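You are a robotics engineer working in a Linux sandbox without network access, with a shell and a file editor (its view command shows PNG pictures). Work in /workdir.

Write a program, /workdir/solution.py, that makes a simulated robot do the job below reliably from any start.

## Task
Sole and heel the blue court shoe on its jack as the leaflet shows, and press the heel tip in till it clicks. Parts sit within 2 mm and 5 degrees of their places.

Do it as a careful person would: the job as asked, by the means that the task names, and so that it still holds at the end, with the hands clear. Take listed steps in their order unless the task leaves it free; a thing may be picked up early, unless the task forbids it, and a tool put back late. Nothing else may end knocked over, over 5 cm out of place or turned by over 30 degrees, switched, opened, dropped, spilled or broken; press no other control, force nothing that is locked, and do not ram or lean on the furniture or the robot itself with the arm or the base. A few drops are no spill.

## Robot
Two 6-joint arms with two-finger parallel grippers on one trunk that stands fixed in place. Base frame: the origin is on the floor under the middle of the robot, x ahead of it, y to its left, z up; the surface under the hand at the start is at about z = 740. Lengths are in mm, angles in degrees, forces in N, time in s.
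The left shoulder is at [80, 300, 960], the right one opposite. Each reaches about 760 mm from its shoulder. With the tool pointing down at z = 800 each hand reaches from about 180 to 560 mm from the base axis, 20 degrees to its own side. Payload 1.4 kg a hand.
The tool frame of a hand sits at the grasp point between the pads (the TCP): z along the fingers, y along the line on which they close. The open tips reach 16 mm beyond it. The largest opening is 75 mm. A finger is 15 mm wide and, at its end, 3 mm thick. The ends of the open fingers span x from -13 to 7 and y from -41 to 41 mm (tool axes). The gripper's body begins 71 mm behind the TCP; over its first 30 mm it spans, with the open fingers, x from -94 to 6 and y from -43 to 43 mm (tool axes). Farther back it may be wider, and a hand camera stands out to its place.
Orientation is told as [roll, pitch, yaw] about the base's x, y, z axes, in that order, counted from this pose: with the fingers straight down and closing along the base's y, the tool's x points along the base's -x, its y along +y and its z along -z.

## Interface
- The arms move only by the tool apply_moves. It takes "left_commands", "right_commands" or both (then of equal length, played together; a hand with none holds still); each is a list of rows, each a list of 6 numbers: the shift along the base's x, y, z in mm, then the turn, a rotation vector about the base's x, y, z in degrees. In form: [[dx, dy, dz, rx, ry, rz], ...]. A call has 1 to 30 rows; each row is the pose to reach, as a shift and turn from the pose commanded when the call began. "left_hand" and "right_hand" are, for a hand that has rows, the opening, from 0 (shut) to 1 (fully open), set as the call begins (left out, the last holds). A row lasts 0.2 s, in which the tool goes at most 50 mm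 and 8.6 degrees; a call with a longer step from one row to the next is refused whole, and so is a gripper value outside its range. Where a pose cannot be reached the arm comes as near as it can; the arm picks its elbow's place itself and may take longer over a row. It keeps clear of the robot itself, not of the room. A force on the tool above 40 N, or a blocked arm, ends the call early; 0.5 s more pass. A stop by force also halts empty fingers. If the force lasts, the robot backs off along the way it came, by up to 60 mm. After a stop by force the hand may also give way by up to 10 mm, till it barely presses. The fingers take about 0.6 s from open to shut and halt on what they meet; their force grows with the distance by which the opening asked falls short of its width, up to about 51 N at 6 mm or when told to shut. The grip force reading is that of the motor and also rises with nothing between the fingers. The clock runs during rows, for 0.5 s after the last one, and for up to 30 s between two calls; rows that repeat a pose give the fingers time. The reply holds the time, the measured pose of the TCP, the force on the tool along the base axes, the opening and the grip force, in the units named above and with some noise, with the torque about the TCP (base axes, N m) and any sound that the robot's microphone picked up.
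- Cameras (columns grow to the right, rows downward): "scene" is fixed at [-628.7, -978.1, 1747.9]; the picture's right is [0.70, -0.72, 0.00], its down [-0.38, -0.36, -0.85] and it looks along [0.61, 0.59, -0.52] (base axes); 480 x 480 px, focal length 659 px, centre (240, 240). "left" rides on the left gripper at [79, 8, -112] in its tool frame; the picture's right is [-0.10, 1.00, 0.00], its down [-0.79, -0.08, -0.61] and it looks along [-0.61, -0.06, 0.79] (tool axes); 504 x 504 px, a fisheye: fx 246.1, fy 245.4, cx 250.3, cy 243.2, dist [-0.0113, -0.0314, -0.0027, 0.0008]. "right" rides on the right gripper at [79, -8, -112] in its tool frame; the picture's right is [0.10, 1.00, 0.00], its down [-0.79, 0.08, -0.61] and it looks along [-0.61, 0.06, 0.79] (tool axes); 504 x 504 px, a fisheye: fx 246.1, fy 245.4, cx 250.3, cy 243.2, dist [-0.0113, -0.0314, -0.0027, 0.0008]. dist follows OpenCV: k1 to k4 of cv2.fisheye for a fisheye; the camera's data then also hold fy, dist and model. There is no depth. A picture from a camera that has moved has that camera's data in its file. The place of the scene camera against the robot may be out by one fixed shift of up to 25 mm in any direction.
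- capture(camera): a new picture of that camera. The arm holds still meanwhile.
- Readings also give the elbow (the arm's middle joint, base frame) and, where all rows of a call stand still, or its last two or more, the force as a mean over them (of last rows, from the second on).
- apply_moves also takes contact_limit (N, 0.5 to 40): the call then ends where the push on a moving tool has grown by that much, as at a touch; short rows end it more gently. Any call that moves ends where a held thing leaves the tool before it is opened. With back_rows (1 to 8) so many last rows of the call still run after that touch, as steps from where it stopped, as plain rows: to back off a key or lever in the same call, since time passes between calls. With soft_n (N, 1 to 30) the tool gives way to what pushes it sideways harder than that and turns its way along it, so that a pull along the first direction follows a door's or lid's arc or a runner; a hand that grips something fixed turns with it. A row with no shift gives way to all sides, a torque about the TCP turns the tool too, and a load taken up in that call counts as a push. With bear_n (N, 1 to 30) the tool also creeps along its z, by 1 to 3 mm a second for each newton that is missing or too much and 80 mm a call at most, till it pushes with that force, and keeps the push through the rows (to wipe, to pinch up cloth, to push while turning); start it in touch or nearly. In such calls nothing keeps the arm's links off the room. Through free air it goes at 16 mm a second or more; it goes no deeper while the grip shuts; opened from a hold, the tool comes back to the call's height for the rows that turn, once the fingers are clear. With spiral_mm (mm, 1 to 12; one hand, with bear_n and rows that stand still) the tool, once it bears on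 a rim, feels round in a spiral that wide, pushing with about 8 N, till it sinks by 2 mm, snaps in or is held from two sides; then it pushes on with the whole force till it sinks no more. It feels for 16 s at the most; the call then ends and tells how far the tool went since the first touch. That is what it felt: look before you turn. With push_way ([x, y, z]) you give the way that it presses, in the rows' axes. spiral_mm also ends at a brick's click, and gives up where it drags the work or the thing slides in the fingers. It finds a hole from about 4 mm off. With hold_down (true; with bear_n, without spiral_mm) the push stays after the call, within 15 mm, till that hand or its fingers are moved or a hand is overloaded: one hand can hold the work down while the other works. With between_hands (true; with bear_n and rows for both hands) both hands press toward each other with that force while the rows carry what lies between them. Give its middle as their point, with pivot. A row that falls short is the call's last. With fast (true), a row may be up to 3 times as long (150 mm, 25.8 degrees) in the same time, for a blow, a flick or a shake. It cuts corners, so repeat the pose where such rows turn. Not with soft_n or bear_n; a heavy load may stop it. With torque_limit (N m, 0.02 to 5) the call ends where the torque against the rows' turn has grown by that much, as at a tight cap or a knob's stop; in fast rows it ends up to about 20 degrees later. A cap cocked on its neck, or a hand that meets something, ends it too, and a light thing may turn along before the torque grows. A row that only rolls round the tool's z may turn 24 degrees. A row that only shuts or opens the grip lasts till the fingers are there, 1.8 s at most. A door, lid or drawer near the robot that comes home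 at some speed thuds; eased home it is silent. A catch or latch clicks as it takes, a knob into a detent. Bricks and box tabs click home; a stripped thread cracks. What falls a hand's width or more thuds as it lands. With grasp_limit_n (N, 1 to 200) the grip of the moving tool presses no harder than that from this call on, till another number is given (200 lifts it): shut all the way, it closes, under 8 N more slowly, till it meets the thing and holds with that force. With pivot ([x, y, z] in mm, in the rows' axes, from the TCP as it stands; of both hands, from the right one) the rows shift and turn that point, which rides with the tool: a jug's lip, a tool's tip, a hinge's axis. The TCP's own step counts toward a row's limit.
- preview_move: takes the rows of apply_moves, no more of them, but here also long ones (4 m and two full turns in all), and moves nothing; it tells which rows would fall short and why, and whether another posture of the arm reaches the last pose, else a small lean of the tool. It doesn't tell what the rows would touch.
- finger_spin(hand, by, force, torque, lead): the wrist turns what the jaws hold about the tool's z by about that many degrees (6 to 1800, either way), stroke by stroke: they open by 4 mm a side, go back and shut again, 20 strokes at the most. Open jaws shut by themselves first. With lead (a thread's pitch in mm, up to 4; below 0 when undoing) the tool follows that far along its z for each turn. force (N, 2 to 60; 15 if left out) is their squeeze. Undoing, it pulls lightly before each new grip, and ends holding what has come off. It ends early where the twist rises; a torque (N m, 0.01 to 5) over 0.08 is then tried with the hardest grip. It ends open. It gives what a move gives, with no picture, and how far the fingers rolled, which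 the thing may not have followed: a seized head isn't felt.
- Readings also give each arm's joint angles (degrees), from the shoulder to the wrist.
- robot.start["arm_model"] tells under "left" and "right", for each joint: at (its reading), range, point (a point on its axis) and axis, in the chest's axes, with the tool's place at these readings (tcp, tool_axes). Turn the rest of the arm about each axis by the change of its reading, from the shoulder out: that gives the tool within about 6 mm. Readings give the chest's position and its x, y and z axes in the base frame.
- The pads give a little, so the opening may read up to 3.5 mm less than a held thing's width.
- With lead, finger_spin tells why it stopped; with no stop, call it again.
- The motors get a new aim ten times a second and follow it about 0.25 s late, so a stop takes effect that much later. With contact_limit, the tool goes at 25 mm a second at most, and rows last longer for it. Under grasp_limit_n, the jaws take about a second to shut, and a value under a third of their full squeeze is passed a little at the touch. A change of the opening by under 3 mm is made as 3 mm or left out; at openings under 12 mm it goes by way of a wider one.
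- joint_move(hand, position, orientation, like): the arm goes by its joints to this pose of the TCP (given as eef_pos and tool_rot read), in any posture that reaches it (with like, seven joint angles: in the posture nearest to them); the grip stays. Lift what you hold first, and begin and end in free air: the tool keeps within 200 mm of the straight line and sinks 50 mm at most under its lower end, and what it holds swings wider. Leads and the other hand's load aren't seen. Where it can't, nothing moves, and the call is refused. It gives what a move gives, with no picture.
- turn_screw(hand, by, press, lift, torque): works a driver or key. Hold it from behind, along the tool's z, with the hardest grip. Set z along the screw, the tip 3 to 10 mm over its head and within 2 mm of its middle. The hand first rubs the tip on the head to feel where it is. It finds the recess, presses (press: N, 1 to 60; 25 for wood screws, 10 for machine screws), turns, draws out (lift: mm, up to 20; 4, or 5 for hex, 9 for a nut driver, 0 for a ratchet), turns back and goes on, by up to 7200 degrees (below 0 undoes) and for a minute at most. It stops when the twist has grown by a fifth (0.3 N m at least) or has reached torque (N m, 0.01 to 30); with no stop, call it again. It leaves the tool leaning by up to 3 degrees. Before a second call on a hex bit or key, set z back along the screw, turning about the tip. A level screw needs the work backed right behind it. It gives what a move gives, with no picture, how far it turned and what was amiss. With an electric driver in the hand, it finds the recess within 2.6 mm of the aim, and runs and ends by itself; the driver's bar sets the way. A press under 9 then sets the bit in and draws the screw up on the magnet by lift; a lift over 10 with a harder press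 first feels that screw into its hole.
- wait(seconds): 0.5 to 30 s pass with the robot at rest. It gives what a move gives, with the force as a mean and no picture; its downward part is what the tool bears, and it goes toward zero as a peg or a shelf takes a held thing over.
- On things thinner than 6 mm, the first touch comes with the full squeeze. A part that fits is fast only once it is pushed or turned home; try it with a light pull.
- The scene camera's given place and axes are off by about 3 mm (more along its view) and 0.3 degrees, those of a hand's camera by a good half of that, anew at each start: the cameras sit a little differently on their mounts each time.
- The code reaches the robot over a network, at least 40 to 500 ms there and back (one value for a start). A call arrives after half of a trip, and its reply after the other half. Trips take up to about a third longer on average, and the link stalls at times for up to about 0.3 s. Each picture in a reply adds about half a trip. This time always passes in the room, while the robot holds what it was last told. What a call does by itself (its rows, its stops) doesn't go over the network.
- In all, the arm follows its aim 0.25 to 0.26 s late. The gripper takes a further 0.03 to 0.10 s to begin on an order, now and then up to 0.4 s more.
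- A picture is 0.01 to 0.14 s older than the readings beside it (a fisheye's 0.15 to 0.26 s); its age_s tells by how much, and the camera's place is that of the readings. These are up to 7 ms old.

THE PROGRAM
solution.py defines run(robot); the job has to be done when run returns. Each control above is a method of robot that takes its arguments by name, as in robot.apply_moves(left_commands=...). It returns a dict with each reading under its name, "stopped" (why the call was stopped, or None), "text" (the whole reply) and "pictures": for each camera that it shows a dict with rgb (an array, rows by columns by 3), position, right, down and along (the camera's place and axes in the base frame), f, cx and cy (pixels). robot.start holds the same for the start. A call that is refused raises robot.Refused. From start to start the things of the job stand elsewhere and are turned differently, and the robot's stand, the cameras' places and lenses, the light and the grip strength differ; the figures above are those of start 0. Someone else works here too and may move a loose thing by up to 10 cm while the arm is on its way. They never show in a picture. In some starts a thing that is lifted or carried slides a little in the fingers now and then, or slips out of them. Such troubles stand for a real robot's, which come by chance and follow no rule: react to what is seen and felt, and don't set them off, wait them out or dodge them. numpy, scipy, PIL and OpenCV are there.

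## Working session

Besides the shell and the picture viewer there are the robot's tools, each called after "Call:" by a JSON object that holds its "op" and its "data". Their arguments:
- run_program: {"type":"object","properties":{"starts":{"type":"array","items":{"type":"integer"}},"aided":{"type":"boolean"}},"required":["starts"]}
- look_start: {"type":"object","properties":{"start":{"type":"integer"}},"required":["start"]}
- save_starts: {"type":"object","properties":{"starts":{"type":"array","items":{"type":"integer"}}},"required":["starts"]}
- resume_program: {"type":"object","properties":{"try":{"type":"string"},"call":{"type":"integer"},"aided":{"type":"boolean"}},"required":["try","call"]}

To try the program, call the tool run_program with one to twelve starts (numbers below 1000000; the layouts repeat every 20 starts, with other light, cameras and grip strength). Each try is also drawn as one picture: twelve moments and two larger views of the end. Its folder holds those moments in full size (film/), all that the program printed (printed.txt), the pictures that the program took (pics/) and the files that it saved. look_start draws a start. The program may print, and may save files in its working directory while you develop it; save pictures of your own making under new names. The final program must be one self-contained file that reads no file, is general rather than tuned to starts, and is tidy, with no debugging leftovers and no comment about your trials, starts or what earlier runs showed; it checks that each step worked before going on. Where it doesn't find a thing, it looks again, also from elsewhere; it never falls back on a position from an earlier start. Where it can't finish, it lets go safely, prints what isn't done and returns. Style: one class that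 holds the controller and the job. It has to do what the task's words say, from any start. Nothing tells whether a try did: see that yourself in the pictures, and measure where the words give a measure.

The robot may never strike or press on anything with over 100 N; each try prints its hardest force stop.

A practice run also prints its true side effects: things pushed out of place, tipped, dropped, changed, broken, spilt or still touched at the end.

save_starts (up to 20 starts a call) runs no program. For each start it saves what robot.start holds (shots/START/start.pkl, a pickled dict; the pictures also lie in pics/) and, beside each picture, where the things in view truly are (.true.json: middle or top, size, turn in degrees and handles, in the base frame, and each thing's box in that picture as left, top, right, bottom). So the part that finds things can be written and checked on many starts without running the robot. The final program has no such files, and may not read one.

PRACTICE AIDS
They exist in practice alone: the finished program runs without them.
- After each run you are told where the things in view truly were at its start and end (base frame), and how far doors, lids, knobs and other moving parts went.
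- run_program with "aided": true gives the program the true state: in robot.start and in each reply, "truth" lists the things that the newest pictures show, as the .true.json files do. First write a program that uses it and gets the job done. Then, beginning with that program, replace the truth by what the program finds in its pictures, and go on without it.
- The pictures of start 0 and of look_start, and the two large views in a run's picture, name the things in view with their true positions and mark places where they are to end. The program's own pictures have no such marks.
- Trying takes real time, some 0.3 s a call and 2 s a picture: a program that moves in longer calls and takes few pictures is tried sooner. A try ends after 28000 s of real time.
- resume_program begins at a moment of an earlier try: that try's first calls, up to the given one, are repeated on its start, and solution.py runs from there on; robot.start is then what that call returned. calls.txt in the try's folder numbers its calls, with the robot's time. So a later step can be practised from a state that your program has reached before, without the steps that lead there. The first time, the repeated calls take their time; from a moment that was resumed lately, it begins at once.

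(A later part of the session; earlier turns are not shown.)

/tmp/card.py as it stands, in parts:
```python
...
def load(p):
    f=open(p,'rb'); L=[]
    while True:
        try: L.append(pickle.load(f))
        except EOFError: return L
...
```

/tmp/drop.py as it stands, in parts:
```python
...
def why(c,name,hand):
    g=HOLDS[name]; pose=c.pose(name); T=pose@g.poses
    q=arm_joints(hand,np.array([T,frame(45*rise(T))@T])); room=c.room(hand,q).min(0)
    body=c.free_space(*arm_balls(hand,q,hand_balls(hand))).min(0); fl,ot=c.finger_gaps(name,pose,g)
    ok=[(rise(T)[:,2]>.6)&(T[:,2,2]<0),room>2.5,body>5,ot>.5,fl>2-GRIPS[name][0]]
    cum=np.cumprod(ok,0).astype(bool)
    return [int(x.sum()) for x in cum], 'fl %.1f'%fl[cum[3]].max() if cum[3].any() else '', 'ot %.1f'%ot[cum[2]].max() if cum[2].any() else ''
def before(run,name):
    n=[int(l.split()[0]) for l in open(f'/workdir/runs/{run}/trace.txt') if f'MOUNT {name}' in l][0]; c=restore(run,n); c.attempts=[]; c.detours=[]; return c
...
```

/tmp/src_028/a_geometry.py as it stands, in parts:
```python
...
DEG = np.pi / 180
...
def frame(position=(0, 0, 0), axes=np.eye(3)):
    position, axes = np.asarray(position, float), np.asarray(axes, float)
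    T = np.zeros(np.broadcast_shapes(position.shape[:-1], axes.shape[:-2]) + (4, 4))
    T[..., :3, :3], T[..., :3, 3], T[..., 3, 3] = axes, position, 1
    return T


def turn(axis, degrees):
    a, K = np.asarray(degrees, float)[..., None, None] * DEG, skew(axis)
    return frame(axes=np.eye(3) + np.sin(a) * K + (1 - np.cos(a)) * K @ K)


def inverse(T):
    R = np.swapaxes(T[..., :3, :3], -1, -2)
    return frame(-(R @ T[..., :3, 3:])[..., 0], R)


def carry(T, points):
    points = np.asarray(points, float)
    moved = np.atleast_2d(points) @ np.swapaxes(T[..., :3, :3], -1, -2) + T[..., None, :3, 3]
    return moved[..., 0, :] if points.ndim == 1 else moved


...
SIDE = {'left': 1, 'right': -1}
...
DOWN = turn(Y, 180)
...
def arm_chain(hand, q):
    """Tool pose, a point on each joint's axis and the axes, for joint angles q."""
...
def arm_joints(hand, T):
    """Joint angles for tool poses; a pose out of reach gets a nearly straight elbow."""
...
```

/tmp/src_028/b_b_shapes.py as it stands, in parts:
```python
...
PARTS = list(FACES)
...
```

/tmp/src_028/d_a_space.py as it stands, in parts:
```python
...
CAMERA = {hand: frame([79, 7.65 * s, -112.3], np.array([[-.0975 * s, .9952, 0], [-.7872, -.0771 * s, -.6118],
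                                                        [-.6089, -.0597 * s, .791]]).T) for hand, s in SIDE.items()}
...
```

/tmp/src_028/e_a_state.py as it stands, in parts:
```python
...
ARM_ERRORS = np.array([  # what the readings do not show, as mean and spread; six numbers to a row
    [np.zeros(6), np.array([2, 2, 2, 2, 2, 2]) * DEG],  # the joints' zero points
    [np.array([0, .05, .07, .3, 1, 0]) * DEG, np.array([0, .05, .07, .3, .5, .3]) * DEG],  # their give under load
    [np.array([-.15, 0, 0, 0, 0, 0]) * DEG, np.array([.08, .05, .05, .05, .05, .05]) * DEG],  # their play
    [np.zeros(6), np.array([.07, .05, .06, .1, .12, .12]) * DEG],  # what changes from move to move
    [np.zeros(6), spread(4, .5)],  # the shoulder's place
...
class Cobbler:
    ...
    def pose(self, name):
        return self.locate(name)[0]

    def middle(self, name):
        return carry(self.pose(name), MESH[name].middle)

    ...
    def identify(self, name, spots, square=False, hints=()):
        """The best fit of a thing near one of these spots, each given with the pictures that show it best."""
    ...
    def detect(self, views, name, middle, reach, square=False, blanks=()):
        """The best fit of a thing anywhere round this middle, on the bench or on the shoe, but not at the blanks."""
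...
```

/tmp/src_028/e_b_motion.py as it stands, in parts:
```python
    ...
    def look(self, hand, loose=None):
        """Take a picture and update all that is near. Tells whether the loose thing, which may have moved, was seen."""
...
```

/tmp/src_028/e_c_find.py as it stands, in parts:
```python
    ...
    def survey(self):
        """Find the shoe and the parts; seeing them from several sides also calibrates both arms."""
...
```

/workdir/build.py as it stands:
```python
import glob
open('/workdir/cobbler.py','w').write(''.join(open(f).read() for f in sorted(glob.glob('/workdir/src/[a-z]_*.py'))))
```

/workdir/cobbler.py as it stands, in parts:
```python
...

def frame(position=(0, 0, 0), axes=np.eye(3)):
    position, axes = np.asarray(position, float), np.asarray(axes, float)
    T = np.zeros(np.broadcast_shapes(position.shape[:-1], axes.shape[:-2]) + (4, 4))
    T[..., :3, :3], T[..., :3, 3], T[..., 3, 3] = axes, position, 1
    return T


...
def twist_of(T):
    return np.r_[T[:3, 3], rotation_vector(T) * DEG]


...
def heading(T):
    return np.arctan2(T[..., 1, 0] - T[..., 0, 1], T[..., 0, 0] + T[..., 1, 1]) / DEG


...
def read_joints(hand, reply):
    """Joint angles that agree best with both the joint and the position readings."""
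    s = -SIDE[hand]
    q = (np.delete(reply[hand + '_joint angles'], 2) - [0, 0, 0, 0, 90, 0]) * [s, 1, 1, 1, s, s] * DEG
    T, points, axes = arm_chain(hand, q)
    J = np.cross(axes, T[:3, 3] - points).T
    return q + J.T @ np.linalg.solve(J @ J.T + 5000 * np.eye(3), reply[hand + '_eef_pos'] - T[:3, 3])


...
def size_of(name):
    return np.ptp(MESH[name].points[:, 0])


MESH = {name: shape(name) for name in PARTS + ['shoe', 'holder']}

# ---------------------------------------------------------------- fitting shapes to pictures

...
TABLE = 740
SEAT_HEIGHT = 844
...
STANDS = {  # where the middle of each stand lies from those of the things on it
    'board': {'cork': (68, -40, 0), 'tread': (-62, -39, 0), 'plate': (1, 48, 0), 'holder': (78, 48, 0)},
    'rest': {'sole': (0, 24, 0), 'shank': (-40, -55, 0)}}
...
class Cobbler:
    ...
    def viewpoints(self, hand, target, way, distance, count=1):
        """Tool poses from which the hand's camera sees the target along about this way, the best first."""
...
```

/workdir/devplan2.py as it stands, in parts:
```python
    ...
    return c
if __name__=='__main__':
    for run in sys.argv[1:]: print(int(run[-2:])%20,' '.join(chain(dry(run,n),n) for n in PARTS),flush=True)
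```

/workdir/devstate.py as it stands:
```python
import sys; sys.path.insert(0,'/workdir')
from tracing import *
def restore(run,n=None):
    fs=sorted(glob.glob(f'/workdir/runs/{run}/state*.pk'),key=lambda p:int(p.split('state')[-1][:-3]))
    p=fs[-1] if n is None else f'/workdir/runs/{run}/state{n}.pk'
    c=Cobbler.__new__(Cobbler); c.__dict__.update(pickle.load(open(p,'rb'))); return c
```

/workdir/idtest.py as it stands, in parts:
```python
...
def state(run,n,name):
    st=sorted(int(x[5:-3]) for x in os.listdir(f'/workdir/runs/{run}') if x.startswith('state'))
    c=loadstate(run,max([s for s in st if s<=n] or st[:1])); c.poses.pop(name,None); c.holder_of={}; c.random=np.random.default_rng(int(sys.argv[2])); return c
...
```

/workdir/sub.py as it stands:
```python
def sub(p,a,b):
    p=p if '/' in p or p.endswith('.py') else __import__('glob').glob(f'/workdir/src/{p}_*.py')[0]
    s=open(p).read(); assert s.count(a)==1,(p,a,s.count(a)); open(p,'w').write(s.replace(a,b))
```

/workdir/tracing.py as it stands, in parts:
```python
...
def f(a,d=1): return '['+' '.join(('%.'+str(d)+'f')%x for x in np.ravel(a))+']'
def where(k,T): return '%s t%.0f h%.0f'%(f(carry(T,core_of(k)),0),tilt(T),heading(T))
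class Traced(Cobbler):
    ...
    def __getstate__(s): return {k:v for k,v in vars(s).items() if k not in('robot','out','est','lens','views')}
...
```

View /workdir/v/a.png

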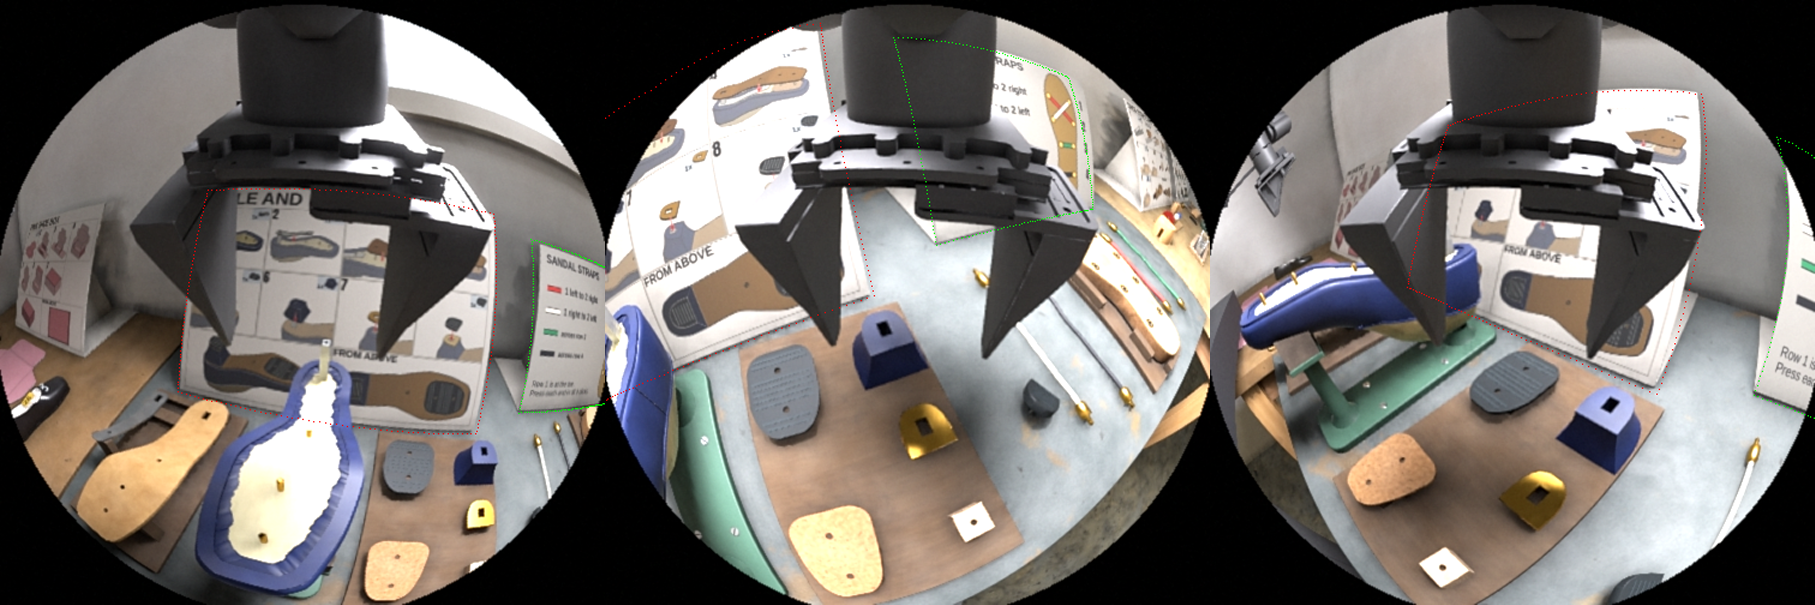

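```bash
cd /workdir; cat > /tmp/rp.py <<'E'
import sys,json; sys.path.insert(0,'/workdir')
from devstate import *
import io
class Film:
    def __init__(s,run):
        d=f'/workdir/runs/{run}/'; s.caps=[int(l.split()[0]) for l in open(d+'calls.txt') if 'capture' in l]
        s.P=sorted(p for p in glob.glob(d+'pics/*.json') if '/000_' not in p); s.k=0; s.n=0; s.last={}; s.Refused=KeyError
        pics={h:s.pic(d+f'pics/000_{h}.json') for h in SIDE}; s.start={'pictures':pics,'clock':0}
        for h in SIDE:
            q=s.joints(h,pics[h]); sg=-SIDE[h]
            s.start[h+'_joint angles']=np.insert(q/DEG*[sg,1,1,1,sg,sg]+[0,0,0,0,90,0],2,0); s.start[h+'_eef_pos']=arm_chain(h,q)[0][:3,3]
    def pic(s,p): return {**json.load(open(p)),'rgb':cv2.imread(p[:-4]+'png')[...,::-1]}
    def joints(s,h,j): return arm_joints(h,frame(j['position'],np.array([j['right'],j['down'],j['along']]).T)@inverse(CAMERA[h]))
    def capture(s,camera): s.n=s.caps[s.k]; s.k+=1; return {'pictures':{camera:s.pic(s.P[s.k-1])}}
class Re(Traced):
    def opened(s): s.out=sys.stdout; s.est=io.BytesIO(); s.t0=time.time()
    def goto(s,n=None):
        r=s.robot
        if n: r.k=r.caps.index(n)
        h=r.P[r.k].split('_')[-1][:-5]; s.q[h]=s.aim[h]=r.joints(h,json.load(open(r.P[r.k])))
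        w=s.slots[h][18:24]; s.state[w]=0; s.doubt[w]=0; s.doubt[:,w]=0; s.doubt[w,w]=(1.5*ARM_ERRORS[3,1])**2; return h
    def view(s,hand,*a): assert s.goto()==hand; s.look(hand); return True
    def park(s,hand): s.q[hand]=arm_joints(hand,frame([330,400*SIDE[hand],970])@turn(Y,-20)@DOWN); return True
def surveyed(run):
    c=Re(Film(run)); c.out=io.StringIO(); c.survey(); c.out=sys.stdout; return c
if __name__=='__main__':
    c=surveyed('028_start402'); print({k:where(k,c.pose(k)) for k in c.poses}); pickle.dump(c.__getstate__(),open('/tmp/s402.pk','wb'))
E
time python3 /tmp/rp.py; cat > /tmp/z.py <<'E'
import sys; sys.path.insert(0,'/tmp')
from rp import *
c=Re(Film('028_start402')); c.__dict__.update(pickle.load(open('/tmp/s402.pk','rb'))); c.cur='heel'
for k in PARTS[:4]: c.poses[k]=c.pose('shoe').copy(); c.done.append(k)
last=c.middle('heel'); c.poses.pop('heel'); print(f(last))
for ns,place in (((239,241,243),np.r_[last[:2],753]),((245,247,249),carry(c.pose('shoe'),[-20,-330,-91]))):
    c.views=[]
    for n in ns: c.look(c.goto(n))
    import cobbler
    old=cobbler.blobs
    def bl(*a):
        r=old(*a); print('blobs',[f(x[0],0) for x in r]); return r
    cobbler.blobs=bl
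    c.detect(c.views,'heel',place,(125,125)); cobbler.blobs=old
    c.identify('heel',[(last+[99,1,0],c.views)])
E
python3 /tmp/z.py
```

```text
{'shoe': '[470 69 869] t0 h-0', 'sole': '[459 223 782] t0 h2', 'shank': '[495 304 779] t0 h2', 'cork': '[384 -43 759] t0 h-1', 'tread': '[513 -45 760] t0 h-0', 'plate': '[450 -132 760] t0 h-1', 'holder': '[373 -131 756] t0 h-1', 'heel': '[565 -201 756] t0 h-173'}
[564.7 -201.4 755.9]
239  look r  |  
241  look r  |  
243  look r  |  
blobs ['[656 -200 753]', '[581 -77 753]', '[524 -194 753]', '[491 -194 753]', '[524 -317 753]', '[611 -293 753]']
243  identify heel score 0.81/323 at [664 -201 756] t0 h-174 5.4s
243  identify heel score 0.81/323 at [664 -201 756] t0 h-174 4.0s
245  look r  |  
247  look r  |  
249  look r  |  
blobs ['[659 -201 753]', '[527 -324 753]', '[524 -201 753]', '[611 -333 753]', '[416 -201 753]', '[602 -288 753]', '[623 -387 753]']
249  identify heel score 0.75/265 at [665 -201 754] t1 h-174 5.3s
249  identify heel score 0.75/265 at [665 -201 754] t0 h-174 3.6s
real	0m25.214s
user	0m24.394s
sys	0m0.777s
```

```bash
cd /workdir; python3 - <<'E'
from sub import sub
sub('d_a',"""    'leaflet': [(0, 150, -235, 235, -50, 315), (12, 150, -700, 700, -50, 315)],""",
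"""    'leaflet': [(0, 150, -213, 235, -50, 315), (12, 150, 0, 700, -50, 315), (35, 150, -700, -309, -50, 315)],""")
sub('e_c',"""        del self.fixtures['anything']
        floor = TABLE - SEAT_HEIGHT
        for name, T in (('bench', frame([-90, 0, floor])), ('leaflet', frame([31, 0, floor]) @ turn(Y, 31)),
                        ('rest', frame([-90, 190, -35])), ('board', frame([-90, -170, -60]))):
            self.fixtures[name] = self.pose('shoe') @ T
        return hand
""","""        del self.fixtures['anything']
        self.place_fixtures()
        return hand
""")
sub('e_c',"""        self.place_stands()

    def place_stands(self):
        for stand, offsets in STANDS.items():
            places = [np.r_[carry(T, MESH[name].middle + offsets[name])[:2], heading(T)] for name, T in self.homes.items() if name in offsets]
            x, y, angle = np.median(places, 0) if places else (*self.fixtures[stand][:2, 3], 0)
            self.fixtures[stand] = frame([x, y, TABLE + 8]) @ turn(Z, angle)
""","""        self.place_fixtures()

    def place_fixtures(self):
        \"\"\"Place the bench and the cards by the shoe, and each stand by the things on it, or roughly till these are seen.\"\"\"
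        floor = TABLE - SEAT_HEIGHT
        for name, T in (('bench', frame([-90, 0, floor])), ('leaflet', frame([31, 0, floor]) @ turn(Y, 31)),
                        ('rest', frame([-90, 190, -35])), ('board', frame([-90, -170, -60]))):
            self.fixtures[name] = self.pose('shoe') @ T
        for stand, offsets in STANDS.items() if self.homes else ():
            places = [np.r_[carry(T, MESH[name].middle + offsets[name])[:2], heading(T)] for name, T in self.homes.items() if name in offsets]
            x, y, angle = np.median(places, 0) if places else (*self.fixtures[stand][:2, 3], 0)
            self.fixtures[stand] = frame([x, y, TABLE + 8]) @ turn(Z, angle)
""")
E
python3 build.py; cat > /tmp/z.py <<'E'
import sys; sys.path.insert(0,'/tmp')
from drop import *
import cobbler
for run in ('022_start82','024_start138','024_start106','022_start83','027_start319'):
    c=before(run,'heel'); old=c.fixtures['leaflet']; c.place_fixtures(); print(run,f(c.pose('shoe')[:3,3],0),'leaflet moved',f(twist_of(inverse(old)@c.fixtures['leaflet'])/[1,1,1,DEG,DEG,DEG]))
    for x,y,h in ((104,-269,-174),(104,-269,0),(104,-269,90),(104,-269,45),(70,-265,-174),(70,-255,60),(40,-245,20),(45,-300,-60)):
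        c.poses['heel']=frame(carry(c.pose('shoe'),[x,y,0])*[1,1,0]+[0,0,733.5])@turn(Z,h)
        c.fixtures['heel']=c.poses['heel']
        nv=[len(c.viewpoints('right',c.middle('heel'),np.array(w)*[1,-1,1],110+size_of('heel')/2.2,3)) for w in ((.1,0,-1),(.9,0,-1))]; del c.fixtures['heel']
        print('  ',x,y,h,why(c,'heel','right'),'views',nv)
E
python3 /tmp/z.py
```

```text
Traceback (most recent call last):
  File "/tmp/z.py", line 5, in <module>
    c=before(run,'heel'); old=c.fixtures['leaflet']; c.place_fixtures(); print(run,f(c.pose('shoe')[:3,3],0),'leaflet moved',f(twist_of(inverse(old)@c.fixtures['leaflet'])/[1,1,1,DEG,DEG,DEG]))
  File "/tmp/drop.py", line 26, in before
    n=[int(l.split()[0]) for l in open(f'/workdir/runs/{run}/trace.txt') if f'MOUNT {name}' in l][0]; c=restore(run,n); c.attempts=[]; c.detours=[]; return c
                                  ~~~~^^^^^^^^^^^^^^^^^^^^^^^^^^^^^^^^^^
FileNotFoundError: [Errno 2] No such file or directory: '/workdir/runs/022_start82/trace.txt'
```

```bash
cd /workdir; ls; wc -l src/*; cat src/e_d_plan.py
```

```text
__pycache__
ba2.py
build.py
cam.py
cobbler.py
core.py
dev.py
devmoves.py
devplan.py
devplan2.py
devstate.py
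devview.py
dropper.py
ds13.py
ds17.py
exp_arm.py
exp_press.py
explore_lib.py
fake.py
fingerfit.py
harness.py
idtest.py
init_shapes.py
k17.py
kfit.py
kin.py
mkconf.py
mkdet.py
model0.pkl
model1.pkl
mont.py
offfit.py
old_class.py
pics
reest.py
refit.py
replay.py
runs
sfm.py
shapes.py
shots
show.py
solution.py
src
start0
sub.py
svtest.py
tables.py
tr.sh
tracing.py
v
wrapper.py
      0 src/__pycache__
    150 src/a_geometry.py
     69 src/b_a_tables.py
    136 src/b_b_shapes.py
    317 src/c_vision.py
     82 src/d_a_space.py
     50 src/d_b_grips.py
    249 src/e_a_state.py
    246 src/e_b_motion.py
    141 src/e_c_find.py
    152 src/e_d_plan.py
    301 src/e_e_job.py
   1893 total

    # ------------------------------------------------------------ choosing hands and grips

    def finger_gaps(self, name, pose, grips):
        """For grips on a part at this pose, how far the open fingers stay from the floors and from other things."""
        points, others = carry(pose @ grips.poses, finger_points(grips.widths + 11)), set(BOXES) - {name, *FLOORS}
        floor, middle = self.distance(points, FLOORS).min(-1), MESH[name].middle
        if np.linalg.norm(carry(pose, middle) - carry(self.pose('shoe'), middle)) < 15:
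            floor, others = np.minimum(floor, np.ptp(FACES[name]) - GRIPS[name][0]), others - {'shoe', *self.done}
        return floor, self.distance(points, others).min(-1)

    def repeats(self, hand, T):
        """How often the hand has already tried about each of these tool poses with the part at hand."""
        return sum(((np.linalg.norm(T[:, :3, 3] - old[:3, 3], axis=1) < 20) & ((T * old)[:, :3, :3].sum((1, 2)) > 2.95)
                    for tried, old in self.attempts if tried == hand), np.zeros(len(T)))

    def grip_costs(self, hand, name, grips, pose, lift, slack=0):
        """What it costs to hold a part by each grip at this pose and above it; infinite where the hand cannot."""
        T = pose @ grips.poses
        q = arm_joints(hand, np.array([T, frame(lift * rise(T)) @ T]))
        room, repeats, costs = self.room(hand, q).min(0), self.repeats(hand, T), np.full(len(T), np.inf)
        i = np.flatnonzero((room > 2.5 - slack) & (rise(T)[:, 2] > .6) & (T[:, 2, 2] < 0) & (repeats < 4))
        if len(i):
            body = self.free_space(*arm_balls(hand, q[:, i], hand_balls(hand))).min(0)
            floor, other = self.finger_gaps(name, pose, Record(poses=grips.poses[i], widths=grips.widths[i]))
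            wants = (2 - room[i] / 6, 2 - body / 9, 2 - other / 2, np.minimum(2, 1 - floor / 2), 2 - q[0, i, 2] / .55, 4 * T[i, 2, 1])
            possible = (body > 5 - slack) & (other > .5 - slack) & (floor > 2 - GRIPS[name][0] - slack)
            costs[i] = np.where(possible, sum(np.maximum(0, want) ** 2 for want in wants[:-1]) + wants[-1] ** 2, np.inf)
        return costs + 4 * repeats ** 2

    def stops(self, name):
        """Places to put a part down for a new grip: the thing that it then sits on (None: a stand), its pose there, a cost."""
        spins, points = turn(Z, np.arange(0, 360, 30)), MESH[name].points
        if name == 'tip':
            stops = [('holder', spin, 12) for spin in spins if 'holder' in self.poses]
            stances, cost = turn(Y, STANCES[name][1]) @ spins[::3], 30
        else:
            stops = [(None, self.homes[name], 12)] if name in self.homes else []
            stances, cost = [] if name in BENT else [np.eye(4)], 12
        for spot, spin, stance in product(BOARD_SPOTS, spins, stances):
            lying = frame([*-carry(stance, core_of(name))[:2], -carry(stance, points)[:, 2].min()]) @ stance
            T = self.fixtures['board'] @ frame(spot) @ spin @ lying
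            if self.distance(carry(T, points[::5]) + 5 * Z, set(BOXES) - {name}).min() > 4:
                stops.append((None, T, cost))
        return stops

    def targets(self, name):
        """Where a part can be brought, each with the cost of going on from there: first its place, then the stops."""
        grips = HOLDS[name]
        place = Record(base='shoe', seat=np.eye(4), pose=self.pose('shoe'), lift=GUIDES[name][1][0] + 15, cost=0)
        final = {hand: grips.costs + self.grip_costs(hand, name, grips, place.pose, place.lift) for hand in SIDE}
        targets = [place]
        for base, seat, cost in self.stops(name):
            pose = self.pose(base) @ seat if base else seat
            cost += 6 * self.detours.count(base) ** 2
            cost += min((final[hand] + self.grip_costs(hand, name, grips, pose, 45)).min() for hand in SIDE)
            targets += [Record(base=base, seat=seat, pose=pose, lift=40, cost=cost)] if np.isfinite(cost) else []
        return targets

    def onward(self, hand, name, grips, targets, slack=0):
        """The cost of getting a part to the shoe, for each target and each grip."""
        return np.array([target.cost + self.grip_costs(hand, name, grips, target.pose, target.lift, slack) for target in targets])

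    def meeting(self, name, giver, grip, width, onward):
        """How the other hand can best take over a part that is held so: the cost, the part's pose and the new grip."""
        taker, grips, draw, n = OTHER[giver], HOLDS[name], self.random.uniform, 5000
        theirs = inverse(grip) @ grips.poses @ frame(np.outer([0, -12, -25], Z))[:, None]
        apart = np.minimum(finger_distance(carry(theirs, finger_points(grips.widths + 5, 9)), width + 5),
                           finger_distance(carry(inverse(theirs), finger_points(width + 5, 9)), grips.widths[:, None] + 5)).min((0, 2))
        costs = np.where(apart > 4, 15 + onward + grips.costs + np.maximum(0, 2 - apart / 5) ** 2, np.inf)
        chosen = np.argsort(costs)[:16]
        over = self.pose('shoe')[:3, 3] * [1, .3, 0]
        T = (frame(over + draw([-190, -150, 830], [-40, 150, 1040], (n, 3))) @ turn(Z, draw(-180, 180, n))
             @ turn(Y, draw(-130, 60, n)) @ turn(X, draw(-12, 12, n)) @ DOWN)
        backs = frame(np.outer([0, -50], Z))
        room = self.room(taker, arm_joints(taker, T[:, None] @ backs)).min(1)
        good = np.flatnonzero(room > 5)
        good = good[self.free_space(*self.arm(taker, T[good])) > 25]
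        poses = T[good, None] @ inverse(grips.poses[chosen])
        room = np.minimum(room[good, None], self.room(giver, arm_joints(giver, (poses @ grip)[..., None, :, :] @ backs)).min(-1))
        total = np.where(room > 5, costs[chosen] + np.maximum(0, 2.5 - room / 10) ** 2 + (T[good, None, 2, 3] - 830) / 100, np.inf)
        for i, j in np.transpose(np.unravel_index(np.argsort(total, None)[:200], total.shape)):
            if np.isfinite(total[i, j]):
                tools = {taker: T[good[i]], giver: poses[i, j] @ grip}
                bodies = {hand: arm_balls(hand, arm_joints(hand, tools[hand]), hand_balls(hand)) for hand in SIDE}
                if (min(arm_gap(self.arm(hand, tools[hand]), bodies[OTHER[hand]]) for hand in SIDE) > 20
                        and self.free_space(*self.arm(giver, tools[giver] @ backs)).min() > 25):
                    return total[i, j], poses[i, j], chosen[j]
        return np.inf, None, None

    def choose_pick(self, name):
        """The least cost of getting a lying part to the shoe, with the hand and the number of the grip."""
        grips, targets = HOLDS[name], self.targets(name)
        now = {hand: grips.costs + self.grip_costs(hand, name, grips, self.pose(name), 45) for hand in SIDE}
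        later = {hand: self.onward(hand, name, grips, targets).min(0) for hand in SIDE}
        options = [((now[hand] + later[hand]).min(), hand, (now[hand] + later[hand]).argmin()) for hand in SIDE]
        if min(options)[0] > 40:
            for hand in SIDE:
                order = np.argsort(now[hand])[:np.isfinite(now[hand]).sum()]
                for k in [order[n * (n + 1) // 2] for n in range(11) if n * (n + 1) // 2 < len(order)]:
                    cost = self.meeting(name, hand, grips.poses[k], grips.widths[k], later[OTHER[hand]])[0]
                    options.append((now[hand][k] + min(cost, 150), hand, k))
        return min(options)

    def slant(self, name, T):
        """The way up from a grip, leaning away from the shoe as far as the wide open fingers need."""
        shoe = self.pose('shoe')
        ways = rise(T) + np.outer([0, .15, .3, .45, .6], shoe[:3, 1] * np.sign(carry(inverse(shoe), T[:3, 3])[1]))
        points = carry(T, finger_points(75, 7)) + np.multiply.outer([25, 35, 45], ways)[..., None, :]
        return ways[np.minimum(self.distance(points, set(BOXES) - {name, *FLOORS}).min((0, 2)), 6).argmax()]

    def strokes(self, name):
        """Level shifts by which a lying part could slide to a freer spot on the bench, the most useful first."""
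        pose, grips, rated = self.pose(name), HOLDS[name], []
        points, middle, to_shoe = carry(pose, MESH[name].points[::5]), self.middle(name), inverse(self.pose('shoe'))
        for length, angle in product((20, 35, 55), range(0, 360, 30)):
            stroke = carry(turn(Z, angle), length * X)
            gaps = self.distance(points + np.linspace(0, stroke, 5)[:, None], set(BOXES) - {name}).min(1)
            (_, before, height), (_, after, _) = carry(to_shoe, [middle, middle + stroke])
            if gaps.min() > min(gaps[0], 0) - 1.5 and carry(to_shoe, points + stroke)[:, 0].min() > -225 and height < -20:
                cost = min((grips.costs + self.grip_costs(hand, name, grips, frame(stroke) @ pose, 45)).min() for hand in SIDE)
                if np.isfinite(cost) or abs(after) > abs(before) + 10:
                    rated.append((min(cost, 100) + (length - abs(after)) / 5 + length / 10, stroke))
        return [stroke for _, stroke in sorted(rated, key=lambda entry: entry[0])]

    def choose_rake(self, name):
        """A hand, the pose in which its shut fingers stand just behind a part, and the stroke that draws it clear."""
        points, middle, fingers = carry(self.pose(name), MESH[name].points), self.middle(name), finger_points(0, 7)
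        draw, n = self.random.uniform, 3000
        for stroke in self.strokes(name)[:12]:
            way = unit(stroke)
            rim = points[np.abs((points - middle) @ np.cross(Z, way)) < 8]
            rim = rim[rim @ way < (rim @ way).min() + 3]
            T = turn(Z, draw(-120, 120, n)) @ turn(Y, draw(-60, 35, n)) @ turn(X, draw(-40, 40, n)) @ DOWN
            tips = carry(T, fingers)
            T[:, :3, 3] = [*rim[:, :2].mean(0), rim[:, 2].min()] - RAKE_GAP * way - tips[np.arange(n), tips[..., 2].argmin(1)]
            steep = finger_distance(carry(inverse(T), points[::3]), 0).min(1)
            path = frame(np.linspace(0, stroke + RAKE_GAP * way, 3))[:, None, None] @ T[:, None] @ frame(np.outer([0, -22, -45], Z))
            options = []
            for hand in SIDE:
                q = arm_joints(hand, path)
                i = np.flatnonzero((steep > 1.5) & (self.room(hand, q).min((0, 2)) > 3))
                if len(i):
                    tips = carry(path[:, i], fingers)
                    gap = np.min([self.free_space(*arm_balls(hand, q[:, i], hand_balls(hand))),
                                  self.distance(tips, set(BOXES) - {name, *FLOORS}).min(-1),
                                  self.distance(tips, FLOORS).min(-1) + 12], (0, 1, 3))
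                    options += [(min(steep[k], 5) + min(g, 10) / 2, hand, k) for k, g in zip(i, gap) if g > 4]
            if options:
                _, hand, k = max(options)
                return hand, T[k], stroke
        raise RuntimeError('no hand can take the %s' % name)wc: src/__pycache__: Is a directory
```

```bash
cd /workdir; cat src/e_e_job.py
```

```text
    # ------------------------------------------------------------ picking up and putting down

    def close_on(self, name, hand, grip, width, way, slant):
        """Bring the fingers round a part from this side, guided by the hand's camera, and shut them."""
        def goal(back=0 * Z):
            return frame(back) @ self.pose(name) @ grip

        def miss():
            now, wanted = (carry(T, 13 * Z) for T in (inverse(self.pose(name)) @ self.pose(hand), grip))
            off = now - wanted - Z * (arch(now[0]) - arch(wanted[0])) * (name in BENT)
            return np.abs(off / [2, 2, GRIPS[name][1]]).max()

        self.glide(hand, goal(25 * slant), way)
        self.inspect(name)
        self.set_fingers(hand, width + 11)
        self.glide(hand, goal(10 * way), way)
        self.inspect(name)
        for _ in range(3):
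            self.settle(hand, goal, miss, way)
            self.inspect(name)
            if miss() < 1.4:
                break
        if miss() > 2.2:
            raise RuntimeError('the fingers do not get round the %s' % name)
        self.set_fingers(hand, 0)
        if abs(self.opening[hand] + 1.5 - width) > 5:
            self.set_fingers(hand, width + 11)
            raise RuntimeError('the fingers missed the %s' % name)

    def pick(self, name, hand, grip, width):
        """Take a part from where it lies, or from the other hand, and check that it came along."""
        giver, T = self.holder_of.get(name), self.pose(name) @ grip
        way, slant = [-T[:3, 2]] * 2 if giver else (rise(T), self.slant(name, T))
        self.attempts.append((hand, T))
        self.travel(hand, frame(45 * slant) @ T, 75)
        self.inspect(name)
        if np.linalg.norm(rotation_vector(inverse(T) @ self.pose(name) @ grip)) > 12:
            raise RuntimeError('the %s lies otherwise than it seemed' % name)
        try:
            self.close_on(name, hand, grip, width, way, slant)
        except RuntimeError:
            self.back_off(hand, 45 * slant)
            raise
        self.hand_over(name, hand)
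        self.width = self.opening[hand]
        self.loosen(name, [1.5, 1.5, .5], [1.5, 1.5, 3])
        self.expect(name, inverse(grip), [99, .7, 99], [99, 99, 3], hand)
        if giver:
            self.set_fingers(giver, self.opening[giver] + 12)
            self.back_off(giver, -50 * self.pose(giver)[:3, 2])
        else:
            self.back_off(hand, 35 * slant)
        self.inspect(name)

    def rake(self, name):
        """Draw a part that no hand can get round to a freer spot, with the tips of shut fingers."""
        def goal(shift=0 * Z):
            return frame(shift) @ self.pose(name) @ grip

        def miss():
            return np.abs((self.pose(hand) - goal())[:3, 3] / [2, 2, 1]).max()

        hand, T, stroke = self.choose_rake(name)
        grip, back = inverse(self.pose(name)) @ T, -T[:3, 2]
        self.make_way_for(hand)
        self.set_fingers(hand, 0)
        self.travel(hand, goal(45 * back))
        for lift in (22, 9):
            self.inspect(name)
            self.glide(hand, goal(lift * back), back)
        self.inspect(name)
        self.settle(hand, goal, miss, back)
        self.slide(hand, goal(stroke + RAKE_GAP * unit(stroke) - 2 * Z), 3)
        self.poses[name] = frame(stroke) @ self.pose(name)
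        self.back_off(hand, 45 * back)
        raise RuntimeError('the %s had to be raked clear' % name)

    def fetch(self, name):
        cost, hand, k = self.choose_pick(name)
        if np.isinf(cost):
            return self.rake(name)
        grip, width = HOLDS[name].poses[k], HOLDS[name].widths[k]
        floor, _ = self.finger_gaps(name, self.pose(name), Record(poses=grip, widths=width))
        self.make_way_for(hand)
        return self.pick(name, hand, frame(self.pose(name)[2, :3] * max(0, -floor - .3)) @ grip, width)

    def release(self, name):
        hand = self.holder_of[name]
        self.hand_over(name, None)
        self.set_fingers(hand, self.opening[hand] + 11)
        self.loosen(name, [1, 1, 4], 2.5)
        self.back_off(hand, 35 * Z)

    def set_down(self, name, pose):
        hand = self.holder_of[name]
        self.travel(hand, frame(40 * Z) @ pose @ inverse(self.poses[name]))
        for lift in (20, 7):
            self.inspect(name)
            self.glide(hand, frame(lift * Z) @ pose @ inverse(self.poses[name]))
        self.slide(hand, frame(-3 * Z) @ pose @ inverse(self.poses[name]), 3)
        self.release(name)
        self.inspect(name)
        self.rest_level(name)

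    def pass_on(self, name):
        """Take the held part a step further: to the shoe, else to a stop, else to the other hand."""
        hand, grips, targets = self.holder_of[name], HOLDS[name], self.targets(name)
        held = Record(poses=inverse(self.poses[name])[None], widths=np.array([self.width + 1.5]))
        costs = self.onward(hand, name, held, targets, 2)[:, 0]
        self.make_way_for(hand)
        if np.isfinite(costs.min()):
            target = targets[costs.argmin()]
            self.detours.append(target.base)
            return self.fit(name, target.base, target.seat) if target.base else self.set_down(name, target.pose)
        later = self.onward(OTHER[hand], name, grips, targets).min(0)
        cost, pose, k = self.meeting(name, hand, held.poses[0], held.widths[0], later)
        if np.isinf(cost):
            return self.put_aside(name)
        self.travel(hand, pose @ held.poses[0])
        self.inspect(name)
        return self.pick(name, OTHER[hand], grips.poses[k], grips.widths[k])

    def put_aside(self, name):
        """Lay a held part on a free spot of the board or the bench, whichever way up it is held."""
        hand, draw, n = self.holder_of[name], self.random.uniform, 4000
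        T = turn(Z, draw(-90, 90, n)) @ turn(Y, draw(-50, 20, n)) @ DOWN
        points = carry(T @ self.poses[name], MESH[name].points[::9])
        spots = carry(self.pose('shoe'), np.c_[draw(-170, -20, n), draw(160, 290, n) * SIDE[hand], np.zeros(n)]) * [1, 1, 0]
        T[:, :3, 3] = spots - points.mean(1) * [1, 1, 0] + np.outer(TABLE + 22 - points[..., 2].min(1), Z)
        q = arm_joints(hand, T)
        i = np.flatnonzero(self.room(hand, q) > 4)[:600]
        self.travel(hand, frame(25 * Z) @ T[i[(self.clearance(hand, q[i]) - tilt(T[i] @ self.poses[name]) / 30).argmax()]])
        self.back_off(hand, -Z * self.distance(carry(self.pose(name), MESH[name].points), BOXES).min())
        self.release(name)
        raise RuntimeError('the %s had to be laid aside' % name)

    # ------------------------------------------------------------ fitting

    def offsets(self, name, base='shoe', seat=np.eye(4)):
        """Where a part's guide points lie against their places."""
        points = guide_points(name)
        return carry(inverse(self.pose(base)) @ self.pose(name), points) - carry(seat, points)

    def in_place(self, name):
        off, angle = self.offsets(name), np.linalg.norm(rotation_vector(inverse(self.pose('shoe')) @ self.pose(name)))
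        return np.linalg.norm(off[:, :2], axis=1).max() < 1.7 and -2.5 < off[:, 2].max() < 1.9 and angle < 4

    def overhang(self, name):
        """How far the fingertips stand out under the part that they hold."""
        tips = carry(inverse(self.poses[name]), finger_points(self.width))
        return FACES[name][0] - (tips[:, 2] - arch(tips[:, 0])).min()

    def thread(self, name, lift, goal, offsets):
        """Line a held part up just above the post, pins or hole that it meets at this lift, and lower it on."""
        def miss():
            off = offsets() - hover
            return max(np.linalg.norm(off[:, :2], axis=1).max() / .6, abs(off[:, 2].mean()) / 1.6)

        hand = self.holder_of[name]
        for attempt in range(5):
            hover = carry(turn(Z, 120 * attempt), [.8 * (attempt > 1), 0, lift + 2.5])
            for _ in range(3):
                self.settle(hand, lambda: goal(hover), miss)
                self.inspect(name)
                if miss() < 1.4:
                    break
            if miss() > 4:
                break
            for depth in (8, 15):
                if (name, depth) == ('tip', 15):
                    self.push(hand, (5, 10))
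                else:
                    self.slide(hand, goal(hover - depth * Z), 2.5)
                self.loosen(name, .3, 1)
                self.inspect(name)
                if offsets()[:, 2].max() < max(lift - min(3, lift / 3), self.overhang(name) + 1):
                    return
            self.back_off(hand, 9 * Z)
            self.inspect(name)
        raise RuntimeError('the %s does not go on' % name)

    def fit(self, name, base, seat):
        """Thread the held part on the shoe (or the tip into its holder) and let go of it on its seat."""
        def goal(shift):
            return self.pose(base) @ frame(shift) @ seat @ inverse(self.poses[name])

        def offsets():
            return self.offsets(name, base, seat)

        hand, lifts = self.holder_of[name], GUIDES[name][1]
        self.attempts.append((hand, goal(0 * Z)))
        self.travel(hand, goal((lifts[0] + 25) * Z))
        if self.look(hand, name):
            self.glide(hand, goal((lifts[0] + 14) * Z))
        self.watch(name, base, [goal(0 * Z), goal(max(45, lifts[0] + 25) * Z)])
        self.inspect(name)
        for lift in lifts:
            self.slide(hand, goal((lift + 7) * Z))
            self.inspect(name)
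            self.thread(name, lift, goal, offsets)
        if (name, base) == ('tip', 'shoe'):
            self.press(hand)
        else:
            for depth in (2, 5, 10):
                self.slide(hand, goal(-depth * Z), 4)
                self.inspect(name)
                if offsets()[:, 2].max() < max(2.5, self.overhang(name) + 3.5):
                    break
            if base == 'holder' and offsets()[:, 2].max() > 5:
                raise RuntimeError('the tip does not sit in its holder')
        self.release(name)
        self.expect(name, seat, [1, 1, 2], [2, 2, 5], base)
        self.inspect(name)
        if base == 'shoe' and not self.in_place(name):
            raise RuntimeError('the %s does not seem to sit right' % name)

    def push(self, hand, forces):
        """Push down with each of these forces in turn, or till it clicks; a leaning hand pushes a little forward, too."""
        q = self.q[hand]
        T, points, axes = arm_chain(hand, q)
        reach = carry(T, 13 * Z) - points
        way = -Z + unit(reach[4] * [1, 1, 0]) * np.clip(np.linalg.norm(reach[4, :2]) / 230 - .3, 0, .22)
        give = np.cross(axes, reach) @ way / STIFFNESS
        if arm_gap(arm_balls(hand, q + give * forces[-1], hand_balls(hand)), self.arm(OTHER[hand])) < 25:
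            self.park(OTHER[hand])
        for force in forces:
            if not self.clicked:
                self.send(hand, [q + give * force] * 3)

    def press(self, hand):
        """Press the held tip home and ease off again."""
        self.push(hand, (12, 16, 20, 24, 28, 32))
        self.send(hand, np.linspace(self.aim[hand], self.q[hand], 5)[1:])
        self.loosen('tip', 1, 4)
        if not self.clicked:
            raise RuntimeError('the tip has not clicked')

    # ------------------------------------------------------------ the job

    def retreat(self):
        """Lift any hand that is close to something."""
        for hand in SIDE:
            if self.free_space(*self.arm(hand)) < 15:
                self.back_off(hand, 45 * Z)

    def advance(self, name):
        """Do what a part needs next. Tells whether it needed nothing more."""
        if name in self.holder_of:
            self.pass_on(name)
        elif self.in_place(name) and (self.clicked or name != 'tip'):
            return True
        elif self.clicked:
            raise RuntimeError('the tip has clicked but is not seen in its place')
        else:
            self.fetch(name)
        return False

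    def mount(self, name):
        """Get a part to its place, starting afresh after each mishap. Tells whether it is there."""
        sure, mishaps, self.attempts, self.detours = name in self.homes and name != 'tip', 0, [], []
        while mishaps < 14 and self.reply['clock'] < PATIENCE + GRACE * sure:
            try:
                if not sure:
                    self.retreat()
                    if name in self.holder_of:
                        self.find_in_hand(name)
                    elif not self.find(name):
                        print('The %s is nowhere to be seen.' % name)
                        return False
                sure = True
                if self.advance(name):
                    self.expect(name, np.eye(4), .5, .5, 'shoe')
                    self.done.append(name)
                    return True
            except (RuntimeError, self.robot.Refused) as mishap:
                print('Trying again: %s.' % mishap)
                sure, mishaps = False, mishaps + 1
        return False

    def clear_hands(self):
        """Lay down what is still held and take both hands away from the work."""
        for step in [self.retreat] + [partial(self.put_aside, name) for name in self.holder_of] + [partial(self.park, hand) for hand in SIDE] * 2:
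            try:
                step()
            except (RuntimeError, self.robot.Refused) as mishap:
                print('While clearing away: %s.' % mishap)

    def work(self):
        try:
            self.survey()
            all(self.mount(name) for name in PARTS)
        except (RuntimeError, self.robot.Refused) as mishap:
            print('Stopping: %s.' % mishap)
        self.clear_hands()
        left = [name for name in PARTS if name not in self.done]
        print('Not done: %s.' % ', '.join(left) if left else 'The shoe is soled and heeled, and the tip has clicked home.')


def run(robot):
    Cobbler(robot).work()
```

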